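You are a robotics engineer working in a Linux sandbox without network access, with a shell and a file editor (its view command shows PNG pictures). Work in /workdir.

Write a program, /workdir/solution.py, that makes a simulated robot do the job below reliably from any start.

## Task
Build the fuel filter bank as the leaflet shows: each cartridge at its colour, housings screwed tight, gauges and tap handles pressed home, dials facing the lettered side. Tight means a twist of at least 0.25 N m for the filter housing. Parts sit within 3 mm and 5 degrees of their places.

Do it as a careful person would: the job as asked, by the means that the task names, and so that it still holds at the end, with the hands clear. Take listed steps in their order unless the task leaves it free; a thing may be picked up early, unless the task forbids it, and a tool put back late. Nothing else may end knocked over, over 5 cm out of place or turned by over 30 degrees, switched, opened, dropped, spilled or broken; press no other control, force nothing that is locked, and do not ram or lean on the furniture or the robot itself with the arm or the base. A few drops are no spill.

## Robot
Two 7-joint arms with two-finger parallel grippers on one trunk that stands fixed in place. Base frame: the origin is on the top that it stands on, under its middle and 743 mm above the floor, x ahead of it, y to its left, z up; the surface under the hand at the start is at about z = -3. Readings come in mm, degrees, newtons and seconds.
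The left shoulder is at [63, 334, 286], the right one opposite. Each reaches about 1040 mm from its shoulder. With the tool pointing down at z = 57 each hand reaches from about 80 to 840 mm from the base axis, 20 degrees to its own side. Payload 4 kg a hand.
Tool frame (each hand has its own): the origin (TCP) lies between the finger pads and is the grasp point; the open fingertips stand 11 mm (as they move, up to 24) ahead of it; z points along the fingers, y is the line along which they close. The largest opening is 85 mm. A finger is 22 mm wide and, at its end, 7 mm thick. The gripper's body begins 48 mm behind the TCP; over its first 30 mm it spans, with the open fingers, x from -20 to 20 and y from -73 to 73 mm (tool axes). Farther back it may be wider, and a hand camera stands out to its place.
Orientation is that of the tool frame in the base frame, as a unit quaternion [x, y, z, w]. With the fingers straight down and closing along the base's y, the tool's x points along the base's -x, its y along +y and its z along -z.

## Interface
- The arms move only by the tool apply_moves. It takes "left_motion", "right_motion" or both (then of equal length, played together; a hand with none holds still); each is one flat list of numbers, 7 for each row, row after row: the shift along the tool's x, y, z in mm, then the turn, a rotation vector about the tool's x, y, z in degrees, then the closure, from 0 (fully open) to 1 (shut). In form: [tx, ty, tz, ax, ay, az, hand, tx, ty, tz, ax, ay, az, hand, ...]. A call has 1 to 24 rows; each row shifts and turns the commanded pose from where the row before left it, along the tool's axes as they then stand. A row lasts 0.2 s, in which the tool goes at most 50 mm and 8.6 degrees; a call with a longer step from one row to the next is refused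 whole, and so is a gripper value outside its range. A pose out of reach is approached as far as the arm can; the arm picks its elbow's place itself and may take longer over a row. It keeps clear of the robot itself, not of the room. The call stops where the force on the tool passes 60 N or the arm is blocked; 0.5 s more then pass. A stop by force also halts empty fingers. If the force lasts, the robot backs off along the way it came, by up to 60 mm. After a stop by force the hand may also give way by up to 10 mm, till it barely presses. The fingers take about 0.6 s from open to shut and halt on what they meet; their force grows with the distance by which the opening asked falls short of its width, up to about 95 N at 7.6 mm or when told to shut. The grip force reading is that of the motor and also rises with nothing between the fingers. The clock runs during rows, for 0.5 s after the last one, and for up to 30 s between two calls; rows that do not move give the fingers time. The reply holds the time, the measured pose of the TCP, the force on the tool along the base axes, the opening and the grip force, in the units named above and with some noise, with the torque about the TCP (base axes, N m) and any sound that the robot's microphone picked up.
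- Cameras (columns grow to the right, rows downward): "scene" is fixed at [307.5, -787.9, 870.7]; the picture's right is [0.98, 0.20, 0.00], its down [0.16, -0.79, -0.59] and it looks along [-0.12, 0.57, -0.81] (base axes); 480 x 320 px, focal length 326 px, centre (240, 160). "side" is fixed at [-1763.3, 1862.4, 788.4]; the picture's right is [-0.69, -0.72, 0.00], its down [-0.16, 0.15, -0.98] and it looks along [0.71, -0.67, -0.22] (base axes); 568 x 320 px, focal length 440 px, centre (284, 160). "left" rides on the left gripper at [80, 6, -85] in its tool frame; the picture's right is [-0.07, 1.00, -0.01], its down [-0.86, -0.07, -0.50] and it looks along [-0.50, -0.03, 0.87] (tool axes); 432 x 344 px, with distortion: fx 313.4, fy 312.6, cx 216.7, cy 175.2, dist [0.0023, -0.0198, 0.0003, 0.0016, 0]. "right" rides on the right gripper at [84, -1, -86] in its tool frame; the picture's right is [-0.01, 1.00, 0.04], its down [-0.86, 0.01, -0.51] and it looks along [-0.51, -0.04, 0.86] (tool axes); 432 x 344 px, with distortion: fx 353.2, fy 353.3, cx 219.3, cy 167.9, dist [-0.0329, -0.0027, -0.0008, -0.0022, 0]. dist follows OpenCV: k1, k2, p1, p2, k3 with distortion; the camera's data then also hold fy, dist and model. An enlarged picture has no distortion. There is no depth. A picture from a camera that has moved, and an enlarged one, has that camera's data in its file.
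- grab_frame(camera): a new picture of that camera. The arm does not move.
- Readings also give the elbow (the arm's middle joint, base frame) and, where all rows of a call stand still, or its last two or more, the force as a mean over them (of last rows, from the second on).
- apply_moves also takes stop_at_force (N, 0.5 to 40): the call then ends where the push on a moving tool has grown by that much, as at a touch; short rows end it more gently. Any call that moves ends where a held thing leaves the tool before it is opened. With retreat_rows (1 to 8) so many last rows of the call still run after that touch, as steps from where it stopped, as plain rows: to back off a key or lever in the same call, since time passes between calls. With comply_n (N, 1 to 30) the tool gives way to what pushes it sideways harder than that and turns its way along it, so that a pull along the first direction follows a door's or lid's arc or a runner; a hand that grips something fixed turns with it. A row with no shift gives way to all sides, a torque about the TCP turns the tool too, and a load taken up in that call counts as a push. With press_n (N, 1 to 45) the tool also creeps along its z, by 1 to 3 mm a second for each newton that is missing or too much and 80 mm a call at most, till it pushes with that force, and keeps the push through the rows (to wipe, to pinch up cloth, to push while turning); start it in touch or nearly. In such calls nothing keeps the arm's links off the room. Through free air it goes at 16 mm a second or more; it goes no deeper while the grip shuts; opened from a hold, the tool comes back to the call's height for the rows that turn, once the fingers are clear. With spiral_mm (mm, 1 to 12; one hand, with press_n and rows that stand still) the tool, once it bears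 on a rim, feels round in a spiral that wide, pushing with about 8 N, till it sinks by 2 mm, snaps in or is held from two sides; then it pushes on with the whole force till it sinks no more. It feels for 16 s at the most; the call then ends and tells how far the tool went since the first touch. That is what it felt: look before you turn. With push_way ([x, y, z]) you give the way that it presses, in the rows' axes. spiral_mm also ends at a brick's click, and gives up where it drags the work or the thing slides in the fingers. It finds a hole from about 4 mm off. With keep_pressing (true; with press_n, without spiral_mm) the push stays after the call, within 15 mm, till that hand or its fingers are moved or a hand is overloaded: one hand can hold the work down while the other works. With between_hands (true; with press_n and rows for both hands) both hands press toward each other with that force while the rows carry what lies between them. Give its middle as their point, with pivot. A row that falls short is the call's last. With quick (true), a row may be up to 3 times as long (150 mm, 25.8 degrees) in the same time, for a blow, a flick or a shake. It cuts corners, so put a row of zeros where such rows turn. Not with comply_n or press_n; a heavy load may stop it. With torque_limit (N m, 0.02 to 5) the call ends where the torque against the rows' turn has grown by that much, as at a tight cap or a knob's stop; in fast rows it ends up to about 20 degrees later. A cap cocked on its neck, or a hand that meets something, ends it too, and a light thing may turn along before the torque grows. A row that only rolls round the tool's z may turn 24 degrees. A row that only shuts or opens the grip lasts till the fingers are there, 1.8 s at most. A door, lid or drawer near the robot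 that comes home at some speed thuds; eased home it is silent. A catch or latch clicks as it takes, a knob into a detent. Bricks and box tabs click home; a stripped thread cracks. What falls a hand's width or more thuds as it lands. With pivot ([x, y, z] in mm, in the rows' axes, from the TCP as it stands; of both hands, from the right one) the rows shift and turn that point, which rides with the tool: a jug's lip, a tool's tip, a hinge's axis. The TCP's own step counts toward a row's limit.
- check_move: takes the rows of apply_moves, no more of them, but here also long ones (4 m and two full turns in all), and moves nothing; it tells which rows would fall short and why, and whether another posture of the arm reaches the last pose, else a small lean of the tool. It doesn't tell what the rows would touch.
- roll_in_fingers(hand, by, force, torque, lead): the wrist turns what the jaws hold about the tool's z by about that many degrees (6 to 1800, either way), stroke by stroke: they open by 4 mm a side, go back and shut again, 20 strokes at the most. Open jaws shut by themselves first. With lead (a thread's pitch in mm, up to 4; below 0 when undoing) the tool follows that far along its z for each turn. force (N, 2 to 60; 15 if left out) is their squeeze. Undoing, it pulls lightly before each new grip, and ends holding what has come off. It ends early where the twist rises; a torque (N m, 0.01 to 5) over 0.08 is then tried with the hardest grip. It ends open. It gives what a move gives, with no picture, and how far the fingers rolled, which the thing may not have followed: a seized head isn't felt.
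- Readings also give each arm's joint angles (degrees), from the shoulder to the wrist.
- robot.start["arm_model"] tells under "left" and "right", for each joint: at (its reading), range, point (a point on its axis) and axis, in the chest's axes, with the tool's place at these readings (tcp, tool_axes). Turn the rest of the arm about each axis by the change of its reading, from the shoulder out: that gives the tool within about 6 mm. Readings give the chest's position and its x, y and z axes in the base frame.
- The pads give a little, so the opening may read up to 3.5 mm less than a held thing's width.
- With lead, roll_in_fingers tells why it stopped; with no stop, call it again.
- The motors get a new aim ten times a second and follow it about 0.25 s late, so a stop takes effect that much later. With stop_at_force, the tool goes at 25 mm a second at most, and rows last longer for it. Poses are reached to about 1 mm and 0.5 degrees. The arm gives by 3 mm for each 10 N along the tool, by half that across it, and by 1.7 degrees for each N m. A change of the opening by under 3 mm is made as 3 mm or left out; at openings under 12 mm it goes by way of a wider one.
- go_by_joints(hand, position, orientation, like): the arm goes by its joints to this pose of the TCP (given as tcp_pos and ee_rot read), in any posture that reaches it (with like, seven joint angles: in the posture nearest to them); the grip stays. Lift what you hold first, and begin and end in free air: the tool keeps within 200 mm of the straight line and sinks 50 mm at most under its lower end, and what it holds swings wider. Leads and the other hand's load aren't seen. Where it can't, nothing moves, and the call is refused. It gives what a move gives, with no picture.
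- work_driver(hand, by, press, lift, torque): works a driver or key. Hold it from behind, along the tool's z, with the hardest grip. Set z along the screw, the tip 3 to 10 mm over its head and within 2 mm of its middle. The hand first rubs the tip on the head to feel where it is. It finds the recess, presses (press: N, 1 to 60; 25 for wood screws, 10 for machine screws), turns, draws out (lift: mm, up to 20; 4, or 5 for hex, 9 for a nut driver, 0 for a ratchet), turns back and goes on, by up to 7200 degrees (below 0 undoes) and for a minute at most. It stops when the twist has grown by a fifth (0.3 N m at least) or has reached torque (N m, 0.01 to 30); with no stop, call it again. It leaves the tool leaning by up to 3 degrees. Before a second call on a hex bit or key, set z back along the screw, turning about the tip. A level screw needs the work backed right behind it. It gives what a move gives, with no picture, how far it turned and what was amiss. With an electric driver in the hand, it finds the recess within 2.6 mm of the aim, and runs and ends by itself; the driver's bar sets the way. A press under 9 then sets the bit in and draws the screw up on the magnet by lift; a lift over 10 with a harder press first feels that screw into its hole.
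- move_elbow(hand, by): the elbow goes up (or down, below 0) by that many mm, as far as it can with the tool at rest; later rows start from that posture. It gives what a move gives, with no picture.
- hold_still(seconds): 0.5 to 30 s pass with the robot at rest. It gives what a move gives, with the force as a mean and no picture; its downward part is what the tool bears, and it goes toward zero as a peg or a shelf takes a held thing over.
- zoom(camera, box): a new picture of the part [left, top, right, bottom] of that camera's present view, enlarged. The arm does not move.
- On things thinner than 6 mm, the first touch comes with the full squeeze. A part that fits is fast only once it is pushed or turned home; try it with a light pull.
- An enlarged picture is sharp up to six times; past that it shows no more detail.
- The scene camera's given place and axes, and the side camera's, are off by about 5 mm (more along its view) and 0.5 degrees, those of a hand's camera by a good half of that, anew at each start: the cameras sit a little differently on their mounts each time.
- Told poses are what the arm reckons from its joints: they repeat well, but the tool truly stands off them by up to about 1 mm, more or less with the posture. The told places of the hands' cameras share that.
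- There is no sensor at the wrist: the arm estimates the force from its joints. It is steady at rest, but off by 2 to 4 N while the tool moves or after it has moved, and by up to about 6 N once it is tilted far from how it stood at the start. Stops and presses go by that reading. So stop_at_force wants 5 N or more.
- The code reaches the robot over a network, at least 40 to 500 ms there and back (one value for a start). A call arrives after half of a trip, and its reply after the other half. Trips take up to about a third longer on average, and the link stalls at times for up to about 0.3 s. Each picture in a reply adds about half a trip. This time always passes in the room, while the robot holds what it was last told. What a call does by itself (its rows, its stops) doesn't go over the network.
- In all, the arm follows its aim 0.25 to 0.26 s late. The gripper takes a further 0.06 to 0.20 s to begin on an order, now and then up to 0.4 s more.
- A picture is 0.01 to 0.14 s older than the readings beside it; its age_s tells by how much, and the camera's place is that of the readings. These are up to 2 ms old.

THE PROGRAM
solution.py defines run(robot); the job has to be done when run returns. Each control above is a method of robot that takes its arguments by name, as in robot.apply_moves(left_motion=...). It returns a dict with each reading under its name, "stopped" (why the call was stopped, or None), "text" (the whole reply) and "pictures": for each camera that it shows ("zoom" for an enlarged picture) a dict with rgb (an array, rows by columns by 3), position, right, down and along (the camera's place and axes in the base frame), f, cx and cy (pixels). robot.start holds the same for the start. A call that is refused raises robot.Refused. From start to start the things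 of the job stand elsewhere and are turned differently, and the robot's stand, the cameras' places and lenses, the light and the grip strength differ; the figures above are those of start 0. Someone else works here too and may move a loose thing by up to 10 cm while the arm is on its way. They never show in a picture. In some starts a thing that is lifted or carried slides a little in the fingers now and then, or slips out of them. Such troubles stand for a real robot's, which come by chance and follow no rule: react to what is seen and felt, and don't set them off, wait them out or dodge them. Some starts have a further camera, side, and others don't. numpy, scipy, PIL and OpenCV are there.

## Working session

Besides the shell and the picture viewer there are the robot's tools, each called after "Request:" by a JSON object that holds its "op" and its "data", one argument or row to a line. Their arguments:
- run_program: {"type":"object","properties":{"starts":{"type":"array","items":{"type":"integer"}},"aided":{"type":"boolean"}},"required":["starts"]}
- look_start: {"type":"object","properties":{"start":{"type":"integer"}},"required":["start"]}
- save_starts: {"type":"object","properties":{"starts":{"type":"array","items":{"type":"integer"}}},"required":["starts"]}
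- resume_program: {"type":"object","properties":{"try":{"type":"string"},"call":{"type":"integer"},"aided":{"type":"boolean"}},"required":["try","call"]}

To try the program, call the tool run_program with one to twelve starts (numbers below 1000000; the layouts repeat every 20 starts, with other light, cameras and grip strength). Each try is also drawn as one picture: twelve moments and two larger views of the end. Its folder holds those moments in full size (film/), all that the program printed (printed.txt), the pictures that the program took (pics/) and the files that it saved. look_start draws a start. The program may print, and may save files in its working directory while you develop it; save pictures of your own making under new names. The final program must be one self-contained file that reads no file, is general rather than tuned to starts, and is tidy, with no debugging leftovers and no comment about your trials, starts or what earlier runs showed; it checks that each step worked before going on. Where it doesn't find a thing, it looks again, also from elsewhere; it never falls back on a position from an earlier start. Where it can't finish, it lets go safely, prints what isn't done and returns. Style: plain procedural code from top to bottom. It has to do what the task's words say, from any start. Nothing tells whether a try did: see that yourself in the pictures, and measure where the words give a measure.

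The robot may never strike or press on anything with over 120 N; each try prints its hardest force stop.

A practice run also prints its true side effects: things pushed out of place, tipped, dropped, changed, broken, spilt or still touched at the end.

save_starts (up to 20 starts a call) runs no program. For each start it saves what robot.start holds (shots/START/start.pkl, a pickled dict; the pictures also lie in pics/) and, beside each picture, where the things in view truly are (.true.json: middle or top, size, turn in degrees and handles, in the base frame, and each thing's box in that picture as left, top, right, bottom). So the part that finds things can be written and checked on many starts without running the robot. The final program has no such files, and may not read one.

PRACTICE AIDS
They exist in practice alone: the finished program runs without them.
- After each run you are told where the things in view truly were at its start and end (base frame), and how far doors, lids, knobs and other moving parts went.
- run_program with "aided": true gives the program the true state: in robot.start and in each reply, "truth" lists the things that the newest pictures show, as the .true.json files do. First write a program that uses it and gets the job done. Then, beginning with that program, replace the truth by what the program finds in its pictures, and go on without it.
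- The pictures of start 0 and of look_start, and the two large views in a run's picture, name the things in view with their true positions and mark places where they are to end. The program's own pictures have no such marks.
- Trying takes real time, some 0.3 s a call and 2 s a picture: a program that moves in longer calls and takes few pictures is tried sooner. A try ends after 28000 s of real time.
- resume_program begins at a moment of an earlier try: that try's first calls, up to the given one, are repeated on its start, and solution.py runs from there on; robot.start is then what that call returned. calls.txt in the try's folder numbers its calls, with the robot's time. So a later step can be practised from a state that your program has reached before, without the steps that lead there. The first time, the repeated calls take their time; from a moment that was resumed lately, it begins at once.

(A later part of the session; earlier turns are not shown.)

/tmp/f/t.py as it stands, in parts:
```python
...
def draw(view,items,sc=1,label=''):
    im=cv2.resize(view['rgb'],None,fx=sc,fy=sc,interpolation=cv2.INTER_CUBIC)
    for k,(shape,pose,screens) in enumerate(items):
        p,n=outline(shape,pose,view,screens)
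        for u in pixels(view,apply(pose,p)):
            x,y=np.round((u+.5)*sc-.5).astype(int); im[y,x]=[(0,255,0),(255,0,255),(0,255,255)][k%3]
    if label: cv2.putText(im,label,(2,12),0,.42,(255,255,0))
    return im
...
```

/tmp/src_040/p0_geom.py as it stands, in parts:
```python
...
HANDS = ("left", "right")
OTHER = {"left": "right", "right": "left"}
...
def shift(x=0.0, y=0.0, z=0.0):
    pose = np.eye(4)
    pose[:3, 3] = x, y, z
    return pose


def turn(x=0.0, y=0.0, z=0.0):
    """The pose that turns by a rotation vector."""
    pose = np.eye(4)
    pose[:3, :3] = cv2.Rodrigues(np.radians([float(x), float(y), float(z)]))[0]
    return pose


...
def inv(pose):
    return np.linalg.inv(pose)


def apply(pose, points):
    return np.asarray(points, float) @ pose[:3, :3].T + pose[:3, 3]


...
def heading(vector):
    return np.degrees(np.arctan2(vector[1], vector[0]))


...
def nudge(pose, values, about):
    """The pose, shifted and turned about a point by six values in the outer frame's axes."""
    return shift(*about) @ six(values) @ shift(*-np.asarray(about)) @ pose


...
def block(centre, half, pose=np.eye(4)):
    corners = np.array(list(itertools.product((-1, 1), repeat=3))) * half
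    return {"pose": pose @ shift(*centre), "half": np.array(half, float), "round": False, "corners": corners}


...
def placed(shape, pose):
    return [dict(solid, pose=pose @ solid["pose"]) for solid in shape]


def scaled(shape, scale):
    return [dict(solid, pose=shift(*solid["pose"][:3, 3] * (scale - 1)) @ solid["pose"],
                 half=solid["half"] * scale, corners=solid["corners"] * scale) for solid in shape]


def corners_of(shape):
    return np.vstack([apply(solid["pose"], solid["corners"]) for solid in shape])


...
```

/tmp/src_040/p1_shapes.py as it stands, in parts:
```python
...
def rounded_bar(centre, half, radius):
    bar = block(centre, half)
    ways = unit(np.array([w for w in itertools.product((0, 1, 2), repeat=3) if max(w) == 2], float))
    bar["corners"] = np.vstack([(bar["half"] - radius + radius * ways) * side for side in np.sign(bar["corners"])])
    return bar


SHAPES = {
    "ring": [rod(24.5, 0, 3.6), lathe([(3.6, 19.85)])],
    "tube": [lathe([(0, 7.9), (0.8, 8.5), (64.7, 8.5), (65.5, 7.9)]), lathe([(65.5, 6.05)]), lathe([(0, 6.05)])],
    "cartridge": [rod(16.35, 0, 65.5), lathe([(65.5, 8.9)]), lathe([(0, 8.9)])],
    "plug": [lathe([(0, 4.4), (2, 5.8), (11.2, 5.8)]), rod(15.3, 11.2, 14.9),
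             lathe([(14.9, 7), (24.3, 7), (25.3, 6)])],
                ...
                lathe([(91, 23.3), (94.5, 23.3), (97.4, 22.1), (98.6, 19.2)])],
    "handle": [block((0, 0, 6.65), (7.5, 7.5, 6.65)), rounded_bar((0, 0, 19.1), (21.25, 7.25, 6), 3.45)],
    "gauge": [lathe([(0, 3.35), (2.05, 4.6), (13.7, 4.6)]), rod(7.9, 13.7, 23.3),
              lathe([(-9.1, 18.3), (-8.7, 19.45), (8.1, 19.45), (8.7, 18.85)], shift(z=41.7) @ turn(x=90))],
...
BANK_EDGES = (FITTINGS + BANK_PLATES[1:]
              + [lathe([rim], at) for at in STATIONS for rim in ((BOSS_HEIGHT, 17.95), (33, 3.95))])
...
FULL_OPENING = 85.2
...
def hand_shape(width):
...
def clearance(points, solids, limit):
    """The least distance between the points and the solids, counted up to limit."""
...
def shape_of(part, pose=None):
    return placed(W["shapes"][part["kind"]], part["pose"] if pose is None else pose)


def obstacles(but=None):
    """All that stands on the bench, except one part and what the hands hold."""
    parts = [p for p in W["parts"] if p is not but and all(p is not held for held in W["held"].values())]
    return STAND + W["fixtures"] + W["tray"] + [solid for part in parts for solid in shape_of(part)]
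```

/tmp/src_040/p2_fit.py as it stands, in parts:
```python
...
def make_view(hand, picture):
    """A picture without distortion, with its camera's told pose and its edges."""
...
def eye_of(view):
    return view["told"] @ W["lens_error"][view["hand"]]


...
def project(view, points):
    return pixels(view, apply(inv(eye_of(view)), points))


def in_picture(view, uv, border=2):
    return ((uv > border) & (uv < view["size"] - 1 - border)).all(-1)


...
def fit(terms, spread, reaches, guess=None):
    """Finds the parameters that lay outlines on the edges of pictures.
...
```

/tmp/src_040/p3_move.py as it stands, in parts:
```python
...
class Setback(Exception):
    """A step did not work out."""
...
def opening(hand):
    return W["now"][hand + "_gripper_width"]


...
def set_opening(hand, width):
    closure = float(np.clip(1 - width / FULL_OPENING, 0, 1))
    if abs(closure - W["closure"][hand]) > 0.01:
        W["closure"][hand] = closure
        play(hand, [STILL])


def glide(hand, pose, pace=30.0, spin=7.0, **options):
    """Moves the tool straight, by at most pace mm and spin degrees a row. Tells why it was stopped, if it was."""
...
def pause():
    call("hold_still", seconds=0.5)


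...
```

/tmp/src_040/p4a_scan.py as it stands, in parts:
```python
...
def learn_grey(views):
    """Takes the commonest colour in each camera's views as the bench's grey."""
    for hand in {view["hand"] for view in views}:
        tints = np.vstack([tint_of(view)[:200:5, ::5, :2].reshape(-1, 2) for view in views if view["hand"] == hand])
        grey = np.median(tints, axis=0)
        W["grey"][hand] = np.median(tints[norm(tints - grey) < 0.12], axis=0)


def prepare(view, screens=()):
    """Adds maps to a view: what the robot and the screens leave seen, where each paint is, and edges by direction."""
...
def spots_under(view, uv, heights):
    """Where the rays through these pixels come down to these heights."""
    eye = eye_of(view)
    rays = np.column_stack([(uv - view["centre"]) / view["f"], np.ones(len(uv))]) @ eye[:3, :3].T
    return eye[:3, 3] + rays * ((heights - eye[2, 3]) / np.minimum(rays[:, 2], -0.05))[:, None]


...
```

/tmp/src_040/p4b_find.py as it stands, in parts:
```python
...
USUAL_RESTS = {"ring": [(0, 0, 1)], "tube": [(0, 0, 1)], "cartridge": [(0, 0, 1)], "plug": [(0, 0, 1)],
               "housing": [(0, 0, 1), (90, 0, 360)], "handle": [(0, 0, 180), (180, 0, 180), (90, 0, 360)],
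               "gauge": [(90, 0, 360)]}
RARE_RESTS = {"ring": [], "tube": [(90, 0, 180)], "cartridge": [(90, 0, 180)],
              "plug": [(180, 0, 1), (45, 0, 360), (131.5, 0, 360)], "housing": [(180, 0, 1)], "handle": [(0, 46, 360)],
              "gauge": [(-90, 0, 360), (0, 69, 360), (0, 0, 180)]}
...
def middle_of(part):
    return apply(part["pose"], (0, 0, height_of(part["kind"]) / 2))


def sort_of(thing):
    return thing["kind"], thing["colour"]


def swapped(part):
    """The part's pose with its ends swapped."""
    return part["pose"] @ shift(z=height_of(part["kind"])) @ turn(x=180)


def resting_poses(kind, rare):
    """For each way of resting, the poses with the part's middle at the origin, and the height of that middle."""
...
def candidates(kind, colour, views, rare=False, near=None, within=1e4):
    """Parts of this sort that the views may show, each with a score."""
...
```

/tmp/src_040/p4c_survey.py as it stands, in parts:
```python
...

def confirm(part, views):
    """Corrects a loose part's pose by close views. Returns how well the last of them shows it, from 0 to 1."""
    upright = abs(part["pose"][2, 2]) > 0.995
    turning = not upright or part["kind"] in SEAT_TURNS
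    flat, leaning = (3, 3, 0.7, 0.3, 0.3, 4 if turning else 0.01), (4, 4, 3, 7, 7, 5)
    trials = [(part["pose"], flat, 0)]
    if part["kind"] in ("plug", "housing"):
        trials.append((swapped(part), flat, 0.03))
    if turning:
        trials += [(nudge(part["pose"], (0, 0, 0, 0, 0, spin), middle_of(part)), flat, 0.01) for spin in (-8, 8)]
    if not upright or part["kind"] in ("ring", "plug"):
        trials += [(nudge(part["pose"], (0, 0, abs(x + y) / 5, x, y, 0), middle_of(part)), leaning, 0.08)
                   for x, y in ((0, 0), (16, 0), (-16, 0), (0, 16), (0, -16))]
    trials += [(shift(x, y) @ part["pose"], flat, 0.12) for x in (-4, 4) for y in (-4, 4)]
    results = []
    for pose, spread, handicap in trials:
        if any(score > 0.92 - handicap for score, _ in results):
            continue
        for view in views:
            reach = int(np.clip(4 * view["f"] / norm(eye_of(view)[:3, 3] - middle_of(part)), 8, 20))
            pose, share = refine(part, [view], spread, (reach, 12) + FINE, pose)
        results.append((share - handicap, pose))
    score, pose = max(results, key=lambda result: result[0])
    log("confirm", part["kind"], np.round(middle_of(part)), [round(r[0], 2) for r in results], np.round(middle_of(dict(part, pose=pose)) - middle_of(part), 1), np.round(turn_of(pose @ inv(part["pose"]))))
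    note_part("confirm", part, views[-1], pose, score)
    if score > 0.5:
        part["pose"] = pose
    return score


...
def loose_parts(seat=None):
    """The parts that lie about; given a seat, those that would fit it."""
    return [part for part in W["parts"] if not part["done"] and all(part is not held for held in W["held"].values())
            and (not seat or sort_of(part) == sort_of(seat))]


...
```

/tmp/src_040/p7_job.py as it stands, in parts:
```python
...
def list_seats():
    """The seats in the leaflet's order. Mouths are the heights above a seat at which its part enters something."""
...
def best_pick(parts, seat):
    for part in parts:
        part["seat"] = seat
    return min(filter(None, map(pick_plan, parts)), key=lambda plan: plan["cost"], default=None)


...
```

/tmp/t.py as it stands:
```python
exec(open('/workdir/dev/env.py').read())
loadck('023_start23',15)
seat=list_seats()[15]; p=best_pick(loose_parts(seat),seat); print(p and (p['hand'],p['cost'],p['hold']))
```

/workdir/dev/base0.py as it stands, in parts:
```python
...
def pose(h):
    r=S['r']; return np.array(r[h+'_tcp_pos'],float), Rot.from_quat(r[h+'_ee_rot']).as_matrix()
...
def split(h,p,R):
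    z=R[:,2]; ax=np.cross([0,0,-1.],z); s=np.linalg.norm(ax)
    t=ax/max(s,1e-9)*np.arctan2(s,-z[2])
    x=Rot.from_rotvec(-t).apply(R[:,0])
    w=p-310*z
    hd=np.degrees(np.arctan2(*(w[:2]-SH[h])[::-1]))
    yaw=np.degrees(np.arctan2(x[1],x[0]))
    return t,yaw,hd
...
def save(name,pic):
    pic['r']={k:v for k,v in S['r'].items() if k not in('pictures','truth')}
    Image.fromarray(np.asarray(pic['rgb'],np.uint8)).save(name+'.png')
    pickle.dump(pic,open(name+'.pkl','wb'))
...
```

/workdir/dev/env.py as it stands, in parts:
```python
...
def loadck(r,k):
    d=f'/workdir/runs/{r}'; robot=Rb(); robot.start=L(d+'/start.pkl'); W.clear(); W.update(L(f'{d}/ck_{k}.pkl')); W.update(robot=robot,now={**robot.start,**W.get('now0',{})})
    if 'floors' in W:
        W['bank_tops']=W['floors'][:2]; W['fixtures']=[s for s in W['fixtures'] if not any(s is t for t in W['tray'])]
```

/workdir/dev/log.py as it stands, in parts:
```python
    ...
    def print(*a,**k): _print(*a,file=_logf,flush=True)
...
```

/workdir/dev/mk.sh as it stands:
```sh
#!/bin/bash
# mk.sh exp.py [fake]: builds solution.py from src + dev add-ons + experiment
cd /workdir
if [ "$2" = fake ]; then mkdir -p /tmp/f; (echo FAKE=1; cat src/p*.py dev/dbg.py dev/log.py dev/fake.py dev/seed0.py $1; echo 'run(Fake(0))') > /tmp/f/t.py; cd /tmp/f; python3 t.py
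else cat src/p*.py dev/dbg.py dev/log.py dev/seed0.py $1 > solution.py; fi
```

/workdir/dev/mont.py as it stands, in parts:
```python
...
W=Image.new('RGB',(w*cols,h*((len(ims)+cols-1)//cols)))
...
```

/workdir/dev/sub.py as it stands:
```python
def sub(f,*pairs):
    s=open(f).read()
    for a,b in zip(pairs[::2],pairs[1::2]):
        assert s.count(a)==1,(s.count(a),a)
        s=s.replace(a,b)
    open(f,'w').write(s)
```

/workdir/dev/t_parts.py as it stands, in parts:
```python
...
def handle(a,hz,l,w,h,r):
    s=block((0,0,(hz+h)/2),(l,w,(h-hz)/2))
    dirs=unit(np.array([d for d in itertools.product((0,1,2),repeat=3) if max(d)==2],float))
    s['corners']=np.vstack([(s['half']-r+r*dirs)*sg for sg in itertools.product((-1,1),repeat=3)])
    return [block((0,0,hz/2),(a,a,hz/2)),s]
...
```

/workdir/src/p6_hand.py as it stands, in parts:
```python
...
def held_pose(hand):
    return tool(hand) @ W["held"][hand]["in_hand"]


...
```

```bash
cd /workdir && cat > dev/t_flip.py <<'EOF'
exec(open('/workdir/dev/env.py').read())
import json
loadck('040_start106',15)
def pv(run,name,hand):
    p=json.load(open(f'runs/{run}/pics/{name}.json')); p['rgb']=np.array(Image.open(f'runs/{run}/pics/{name}.png').convert('RGB'))
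    v=make_view(hand,p); v['fingers']=hand_shape(85.2)[6:]; v['arms']=[]; return v
run='042_start126'
names=[f[:-4] for f in sorted(os.listdir(f'runs/{run}/pics')) if f.endswith(('left.png','right.png')) and 10<int(f.split('_')[0])<110]
A=[pv(run,n,n.split('_')[1]) for n in names]; learn_grey(A)
marks=placed(scaled(BANK_EDGES, W["scale"]), W["bank"])
T=[(marks,v,lambda x,v=v: inv(v['told']@nudge(np.eye(4),x,(0,0,0))),[]) for v in A if v['hand']=='left' and in_picture(v,project(v,W['bank'][:3,3]))]
val,sh=fit(T,(2,2,2,.4,.4,.4),(8,6,4,3,2,2)); W['lens_error']['left']=nudge(np.eye(4),val,(0,0,0))
W['parts']=[p for p in W['parts'] if sort_of(p)!=('handle','red')]
W['shapes']={k:scaled(s,W['scale']) for k,s in SHAPES.items()}
if __name__=='__main__':
  for ns in (('911_left','914_left'),('925_left','928_left'),('938_left','941_left'),('1039_left','1042_left')):
    V=[prepare(pv(run,n,'left'),W['leaflet']) for n in ns]
    C=sorted(candidates('handle','red',V,True),key=lambda c:-c['score'])
    print(ns,[(np.round(middle_of(c)).tolist(),round(c['score'],2),np.round(c['pose'][2,:3],1).tolist()) for c in C[:4]])
    z={'911_left':('920_left','921_zoom'),'925_left':('933_left','934_zoom'),'938_left':('961_left','962_zoom'),'1039_left':('1047_left','1048_zoom')}[ns[0]]
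    Z=[pv(run,n,'left') for n in z]; c=C[0]; s=confirm(c,Z); print('   confirm',round(s,2),np.round(middle_of(c),1),np.round(c['pose'][2,:3],2))
    Image.fromarray(draw(Z[1],[(W['shapes']['handle'],inv(eye_of(Z[1]))@c['pose'],[])],1,'')).save(f'v/f{z[1]}.png')
EOF
python3 dev/t_flip.py
python3 - <<'EOF'
exec(open('dev/sub.py').read())
sub('src/p1_shapes.py','''    "handle": [block((0, 0, 6.65), (7.5, 7.5, 6.65)), rounded_bar((0, 0, 19.1), (21.25, 7.25, 6), 3.45)],
''','''    "handle": [block((0, 0, 6.65), (7.5, 7.5, 6.65)), rounded_bar((0, 0, 19.1), (21.25, 7.25, 6), 3.45),
               block((0, 0, 0), (4.8, 4.8, 0))],
''')
sub('src/p4c_survey.py','''def confirm(part, views):
''','''def either_way_up(handle, view):
    """Two poses of a standing handle that put its bar at the same spot of a view: socket up, then socket down."""
    poses = [handle["pose"], swapped(handle)]
    bar, other = (apply(pose, W["shapes"]["handle"][1]["pose"][:3, 3]) for pose in poses)
    poses[1] = shift(*spots_under(view, project(view, bar[None]), other[2:])[0] - other) @ poses[1]
    return sorted(poses, key=lambda pose: pose[2, 2])


def confirm(part, views):
''','''    if turning:
        trials += [(nudge''','''    if part["kind"] == "handle" and abs(part["pose"][2, 2]) > 0.95:
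        # The plain bar's outline fits in both cases, so a socket that is seen counts for more.
        trials += zip(either_way_up(part, views[-1]), (flat, flat), (-0.12, 0))
    if turning:
        trials += [(nudge''')
EOF
V=1 python3 dev/t_flip.py; python3 dev/mont.py v/m.png 4 0.7 0 v/f{921,934,962,1048}_zoom.png
```

```text
('911_left', '914_left') [([443.0, 74.0, 8.0], 0.66, [-0.0, -0.0, 1.0]), ([445.0, 72.0, 10.0], 0.5, [-0.7, 0.0, 0.7]), ([445.0, 71.0, 8.0], 0.39, [0.0, -0.0, -1.0]), ([444.0, 71.0, 10.0], 0.34, [-0.7, -0.0, 0.7])]
   confirm 0.41 [443.   73.7   8.1] [-0. -0.  1.]
('925_left', '928_left') [([445.0, 71.0, 8.0], 0.77, [-0.0, -0.0, 1.0]), ([446.0, 72.0, 10.0], 0.68, [-0.7, -0.0, 0.7]), ([444.0, 71.0, 10.0], 0.68, [-0.7, 0.0, 0.7]), ([445.0, 71.0, 8.0], 0.64, [-0.0, -0.0, -1.0])]
   confirm 0.46 [444.6  71.1   8.1] [-0. -0.  1.]
('938_left', '941_left') [([444.0, 70.0, 10.0], 0.57, [-0.7, 0.0, 0.7]), ([451.0, 74.0, 11.0], 0.53, [-0.7, -0.0, 0.7]), ([446.0, 69.0, 7.0], 0.5, [-0.0, 0.0, 1.0]), ([445.0, 71.0, 8.0], 0.44, [-0.0, -0.0, -1.0])]
   confirm 0.68 [442.7  69.8  12.2] [-0.57 -0.01  0.82]
('1039_left', '1042_left') [([401.0, 82.0, 8.0], 0.82, [-0.0, -0.0, 1.0]), ([402.0, 82.0, 10.0], 0.79, [-0.7, -0.0, 0.7]), ([393.0, 82.0, 10.0], 0.66, [-0.8, -0.0, 0.7]), ([401.0, 82.0, 8.0], 0.6, [-0.0, -0.0, -1.0])]
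   confirm 0.38 [400.5  81.6   8.1] [-0. -0.  1.]
('911_left', '914_left') [([443.0, 74.0, 8.0], 0.66, [-0.0, -0.0, 1.0]), ([445.0, 72.0, 10.0], 0.5, [-0.7, 0.0, 0.7]), ([445.0, 71.0, 8.0], 0.38, [0.0, -0.0, -1.0]), ([444.0, 71.0, 10.0], 0.34, [-0.7, -0.0, 0.7])]
  LOG confirm handle [443.  74.   8.] [0.38, 0.58, 0.38, 0.41, 0.41, 0.19, 0.14, 0.3, 0.3] [-3.7 -6.4  0.2] [-158.  -87.   -0.]
   confirm 0.58 [439.3  67.3   8.3] [ 0. -0. -1.]
('925_left', '928_left') [([445.0, 71.0, 8.0], 0.77, [-0.0, -0.0, 1.0]), ([446.0, 72.0, 10.0], 0.68, [-0.7, -0.0, 0.7]), ([444.0, 71.0, 10.0], 0.68, [-0.7, 0.0, 0.7]), ([445.0, 71.0, 8.0], 0.64, [-0.0, -0.0, -1.0])]
  LOG confirm handle [445.  71.   8.] [0.37, 0.62, 0.37, 0.46, 0.46, 0.2, 0.25, 0.35, 0.35] [-5.4 -4.   0.1] [-158.  -87.    0.]
   confirm 0.62 [439.3  67.1   8.1] [-0. -0. -1.]
('938_left', '941_left') [([444.0, 70.0, 10.0], 0.57, [-0.7, 0.0, 0.7]), ([451.0, 74.0, 11.0], 0.53, [-0.7, -0.0, 0.7]), ([446.0, 69.0, 7.0], 0.5, [-0.0, 0.0, 1.0]), ([445.0, 71.0, 8.0], 0.44, [-0.0, -0.0, -1.0])]
  LOG confirm handle [444.  70.  10.] [0.57, 0.52, 0.62, 0.68, 0.66, 0.57, 0.55, 0.64, 0.43, 0.47, 0.45, 0.47] [-1.3 -0.6  2.5] [  5. -10.  -1.]
   confirm 0.68 [442.7  69.8  12.2] [-0.57 -0.01  0.82]
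('1039_left', '1042_left') [([401.0, 82.0, 8.0], 0.82, [-0.0, -0.0, 1.0]), ([402.0, 82.0, 10.0], 0.79, [-0.7, -0.0, 0.7]), ([393.0, 82.0, 10.0], 0.66, [-0.8, -0.0, 0.7]), ([401.0, 82.0, 8.0], 0.59, [-0.0, -0.0, -1.0])]
  LOG confirm handle [401.  82.   8.] [0.38, 0.62, 0.38, 0.36, 0.37, 0.29, 0.26, 0.32, 0.36] [-5.9 -0.2  0.4] [-180.    0.   -0.]
   confirm 0.62 [394.6  81.4   8.5] [ 0. -0. -1.]
```

View /workdir/v/m.png

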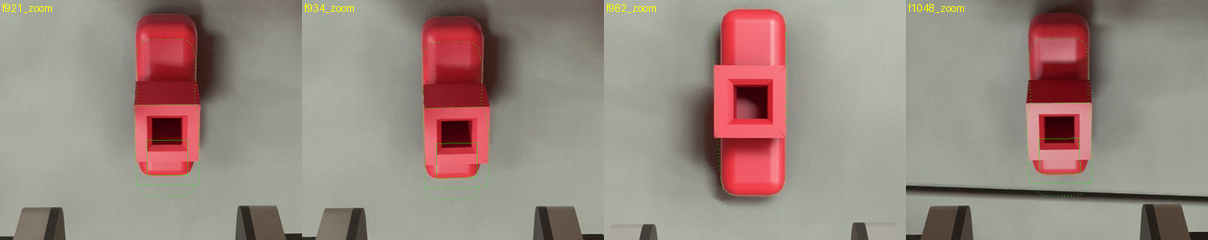

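```bash
cd /workdir && python3 - <<'EOF'
exec(open('dev/sub.py').read())
s=open('src/p4c_survey.py').read()
a=s.index('def either_way_up'); b=s.index('def confirm(')
s=s[:a]+'''def all_rests(handle):
    """The poses in which a handle could rest at its spot with its bar heading the same way; they look much alike."""
    foot = corners_of(shape_of(handle))[:, 2].min()
    spot = shift(*middle_of(handle)[:2], foot) @ turn(z=heading(handle["pose"][:3, 0]))
    return [spot @ shift(z=up) @ pose for poses, up in resting_poses("handle", rare=True) for pose in poses[::12]]


'''+s[b:]
open('src/p4c_survey.py','w').write(s)
sub('src/p4c_survey.py','''    if part["kind"] == "handle" and abs(part["pose"][2, 2]) > 0.95:
        # The plain bar's outline fits in both cases, so a socket that is seen counts for more.
        trials += zip(either_way_up(part, views[-1]), (flat, flat), (-0.12, 0))
''','''    if part["kind"] == "handle":
        trials += [(pose @ shift(off), flat, 0.03) for off in (0, 4, -4) for pose in all_rests(part)]
''')
EOF
V=1 python3 dev/t_flip.py; python3 dev/mont.py v/m.png 4 0.7 0 v/f{921,934,962,1048}_zoom.png; grep -h "confirm handle" runs/0{3,4}*/log.txt | sed 's/.*\] \[\([0-9., -]*\)\] \[.*\] \[.*/\1/' | awk -F, '{m=0; for(i=1;i<=NF;i++) if($i+0>m)m=$i+0; printf "%s ",m}'
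```

```text
('911_left', '914_left') [([443.0, 74.0, 8.0], 0.66, [-0.0, -0.0, 1.0]), ([445.0, 72.0, 10.0], 0.5, [-0.7, 0.0, 0.7]), ([445.0, 71.0, 8.0], 0.38, [0.0, -0.0, -1.0]), ([444.0, 71.0, 10.0], 0.34, [-0.7, -0.0, 0.7])]
  LOG confirm handle [443.  74.   8.] [0.38, 0.35, 0.91] [ 2.1 -3.2 -0.2] [-158.  -86.   -0.]
   confirm 0.91 [445.2  70.5   7.9] [ 0. -0. -1.]
('925_left', '928_left') [([445.0, 71.0, 8.0], 0.77, [-0.0, -0.0, 1.0]), ([446.0, 72.0, 10.0], 0.68, [-0.7, -0.0, 0.7]), ([444.0, 71.0, 10.0], 0.68, [-0.7, 0.0, 0.7]), ([445.0, 71.0, 8.0], 0.64, [-0.0, -0.0, -1.0])]
  LOG confirm handle [445.  71.   8.] [0.37, 0.34, 0.91] [ 0.6 -0.8 -0.3] [-158.  -86.   -0.]
   confirm 0.91 [445.2  70.3   7.8] [ 0. -0. -1.]
('938_left', '941_left') [([444.0, 70.0, 10.0], 0.57, [-0.7, 0.0, 0.7]), ([451.0, 74.0, 11.0], 0.53, [-0.7, -0.0, 0.7]), ([446.0, 69.0, 7.0], 0.5, [-0.0, 0.0, 1.0]), ([445.0, 71.0, 8.0], 0.44, [-0.0, -0.0, -1.0])]
  LOG confirm handle [444.  70.  10.] [0.57, 0.51, 0.92] [ 1.1  0.7 -1.8] [-144.  -81.   70.]
   confirm 0.92 [445.1  71.1   7.9] [-0. -0. -1.]
('1039_left', '1042_left') [([401.0, 82.0, 8.0], 0.82, [-0.0, -0.0, 1.0]), ([402.0, 82.0, 10.0], 0.79, [-0.7, -0.0, 0.7]), ([393.0, 82.0, 10.0], 0.66, [-0.8, -0.0, 0.7]), ([401.0, 82.0, 8.0], 0.59, [-0.0, -0.0, -1.0])]
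  LOG confirm handle [401.  82.   8.] [0.38, 0.34, 0.89, 0.36, 0.37] [ 0.6 -0.1 -0.4] [-180.    1.   -0.]
   confirm 0.89 [401.1  81.5   7.7] [ 0. -0. -1.]
0.98 0.05 0.94 0.94 0.99 0.87 0.96 0.99 0.94 0.9 0.98 0.92 0.94 0.92 0.96 0.92 0.95 0.98 0.98 0.96 0.97 0.95 0.96 0.96 0.98 1 0.97 0.99 0.98 0.9 0.96 0.96 0.98 0.96 0.96 0.93 0.98 0.95 0.32 0.34 0.98 0.98 0.94 0.96 0.93 0.96 0.95 0.98 0.97 0.99 0.93 0.94 0.99 0.92 0.96 0.92 0.96 0.97 0.88 0.97 0.96 0.95 0.93 0.98 0.98 0.98 0.98 0.93 0.95 0.88 0.93 0.97 0.98 0.95 0.99 0.95 0.99 0.95 0.96 0.92 0.96 0.96 0.99 0.91 0.99 1 0.96 0.99 
```

View /workdir/v/m.png

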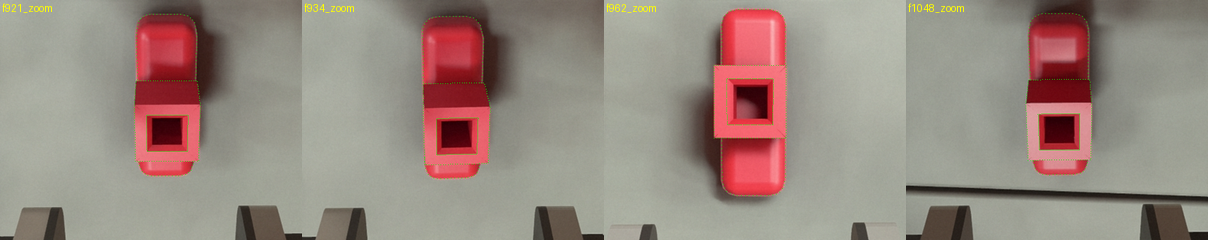

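```bash
cd /workdir; cat > dev/t_rests.py <<'EOF'
exec(open('/workdir/dev/env.py').read())
import time
run=sys.argv[1]; rng=np.random.default_rng(1)
for k in (0,3,6,9,12,15,17):
    loadck(run,k); W['shapes']={n:scaled(s,W['scale']) for n,s in SHAPES.items()}; W['held']={h:None for h in HANDS}
    seat=list_seats()[k]; part=loose_parts(seat)[0]; kind=part['kind']
    for (x,y,_),(poses,h) in zip(USUAL_RESTS[kind]+RARE_RESTS[kind],resting_poses(kind,True)):
        out=[]; t=time.time()
        while len(out)<4:
            spot=np.array([rng.uniform(130,520),W['bank'][1,3]+rng.uniform(-450,450),W['bench']])
            if clearance(spot[None],obstacles(part),80)<80: continue
            part['pose']=shift(*spot)@shift(z=h)@poses[rng.integers(len(poses))]
            p=best_pick([part],seat); q=p or best_pick([part],None)
            out.append((p['hand'][0]+str(int(p['cost']))) if p else 'move' if q else 'NONE')
        print(kind,x,y,out,round(time.time()-t),flush=True)
EOF
(timeout 560 python3 dev/t_rests.py 040_start106 > /tmp/a.txt 2>&1 &  timeout 560 python3 dev/t_rests.py 040_start116 > /tmp/b.txt 2>&1; wait); paste /tmp/a.txt /tmp/b.txt; cat dev/e8.py
```

```text
ring 0 0 ['l138', 'l139', 'l138', 'l143'] 6	ring 0 0 ['r133', 'r133', 'r133', 'r133'] 8
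tube 0 0 ['l9', 'l9', 'l9', 'l9'] 4	tube 0 0 ['l9', 'l10', 'l10', 'l6'] 3
tube 90 0 ['l203', 'r107', 'l223', 'r114'] 13	tube 90 0 ['r107', 'r107', 'r107', 'l109'] 3
cartridge 0 0 ['l10', 'l8', 'l10', 'l10'] 3	cartridge 0 0 ['l9', 'r32', 'r12', 'l9'] 2
cartridge 90 0 ['move', 'r107', 'r103', 'r103'] 28	cartridge 90 0 ['r104', 'l105', 'l105', 'l105'] 2
plug 0 0 ['l9', 'l9', 'l50', 'l9'] 3	plug 0 0 ['r8', 'l9', 'l9', 'l10'] 1
plug 180 0 ['l247', 'r163', 'r164', 'l247'] 50	plug 180 0 ['r148', 'r148', 'r147', 'l136'] 20
plug 45 0 ['l66', 'l54', 'l52', 'l54'] 2	plug 45 0 ['r89', 'l53', 'l54', 'r58'] 2
plug 131.5 0 ['r123', 'l203', 'l205', 'l204'] 83	plug 131.5 0 ['r139', 'r131', 'l126', 'r136'] 12
housing 0 0 ['l28', 'l9', 'l8', 'l9'] 4	housing 0 0 ['l9', 'l9', 'l6', 'l10'] 1
housing 90 0 ['move', 'move', 'move', 'r97'] 103	housing 90 0 ['l97', 'l100', 'l100', 'r105'] 1
housing 180 0 ['r139', 'move', 'r141', 'r140'] 29	housing 180 0 ['r141', 'r141', 'r141', 'r141'] 10
handle 0 0 ['l20', 'l90', 'l19', 'l16'] 1	handle 0 0 ['l6', 'r3', 'l10', 'move'] 2
handle 180 0 ['move', 'r145', 'move', 'r113'] 12	handle 180 0 ['l112', 'r120', 'l106', 'r121'] 3
handle 90 0 ['move', 'move', 'move', 'move'] 12	handle 90 0 ['l112', 'l108', 'r110', 'l122'] 2
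handle 0 46 ['l67', 'l97', 'l80', 'l83'] 1	handle 0 46 ['r56', 'r93', 'l55', 'r54'] 0
gauge 90 0 ['move', 'move', 'move', 'move'] 66	gauge 90 0 ['r131', 'l121', 'r114', 'l111'] 8
gauge -90 0 ['move', 'move', 'move', 'move'] 63	gauge -90 0 ['l116', 'l111', 'r133', 'l111'] 8
gauge 0 69 ['r149', 'l123', 'l123', 'l119'] 1	gauge 0 69 ['l147', 'l145', 'r118', 'l126'] 1
gauge 0 0 ['l13', 'l21', 'l22', 'l22'] 0	gauge 0 0 ['l11', 'l19', 'r13', 'r14'] 0
_fill=fill; _run=run
def fill(seat):
    if seat['attempts']==1: W['k']=W.get('k',-1)+1; print('SEAT',W['k'],sort_of(seat),'wall',round(time.time()-T0)); checkpoint(str(W['k']))
    return _fill(seat)
def run(robot):
    global T0; T0=time.time()
    if os.path.exists('/workdir/dev/resume.txt') and robot.start['t']>1:
        d,k=open('/workdir/dev/resume.txt').read().split()
        W.update(L(f'/workdir/runs/{d}/ck_{k}.pkl')); st=L(f'/workdir/runs/{d}/start.pkl'); pickle.dump(st,open('start.pkl','wb'))
        W.update(robot=robot,now={**st,**robot.start},k=int(k)-1); robot.start=st
        seats=build(list_seats()[int(k):])
        stand_clear(); print('LEFT',len(seats))
    else:
        pickle.dump({k:v for k,v in robot.start.items()},open('start.pkl','wb')); _run(robot)
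    _print(''.join(l for l in open('log.txt') if l.startswith(('Setback','Not','The','No ','Look','LEFT'))), 'wall',round(time.time()-T0),'MB',__import__('resource').getrusage(0).ru_maxrss//1024)
_insert=insert
def insert(hand):
    p=W['held'][hand]
    if p['kind']=='gauge' and W['k']==18 and p['seat']['attempts']==1 and abs(W['bank'][1,3]-15.5)>5:
        th=20 if int(W['bank'][1,3]/7)%2 else -20; c=41.7*W['scale']
        p['in_hand']=p['in_hand']@shift(z=c)@turn(y=th)@shift(z=-c); print('CORRUPT',th)
    return _insert(hand)
```

```bash
cd /workdir && cp dev/e7.py dev/e11.py && cat >> dev/e11.py <<'EOF'
_pick_up=pick_up; _hand_over=hand_over
def _plan():
    if 'drops' not in W:
        g=np.random.default_rng(int(abs(W['bank'][1,3])*1000))
        W['drops']={int(k+g.integers(n)):(g.random()<0.5,g.uniform(-30,30,2)) for k,n in ((0,3),(3,3),(6,3),(9,3),(12,3),(15,2),(17,2))}
    return W['drops'].get(W['k'])
def _drop(hand):
    p=W['held'][hand]; late,off=W['drops'].pop(W['k']); w=FULL_OPENING*(1-W['closure'][hand])
    glide(hand,shift(*off)@W['aim'][hand]); print('Look: DROP',p['kind'],np.round(held_pose(hand)[:3,3]))
    set_opening(hand,min(85,opening(hand)+12)); pause(); set_opening(hand,w); raise Setback('dropped')
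def pick_up(plan,wary):
    _pick_up(plan,wary); d=_plan()
    if d and plan['part']['seat'] and (plan['hold']['top'] or not d[0]): _drop(plan['hand'])
def hand_over(giver):
    _hand_over(giver)
    if _plan(): _drop(OTHER[giver])
EOF
bash dev/mk.sh dev/e11.py; rm -rf runs/02[0-5]*/views runs/02[0-5]*/fits
```

```text
(no output)
```

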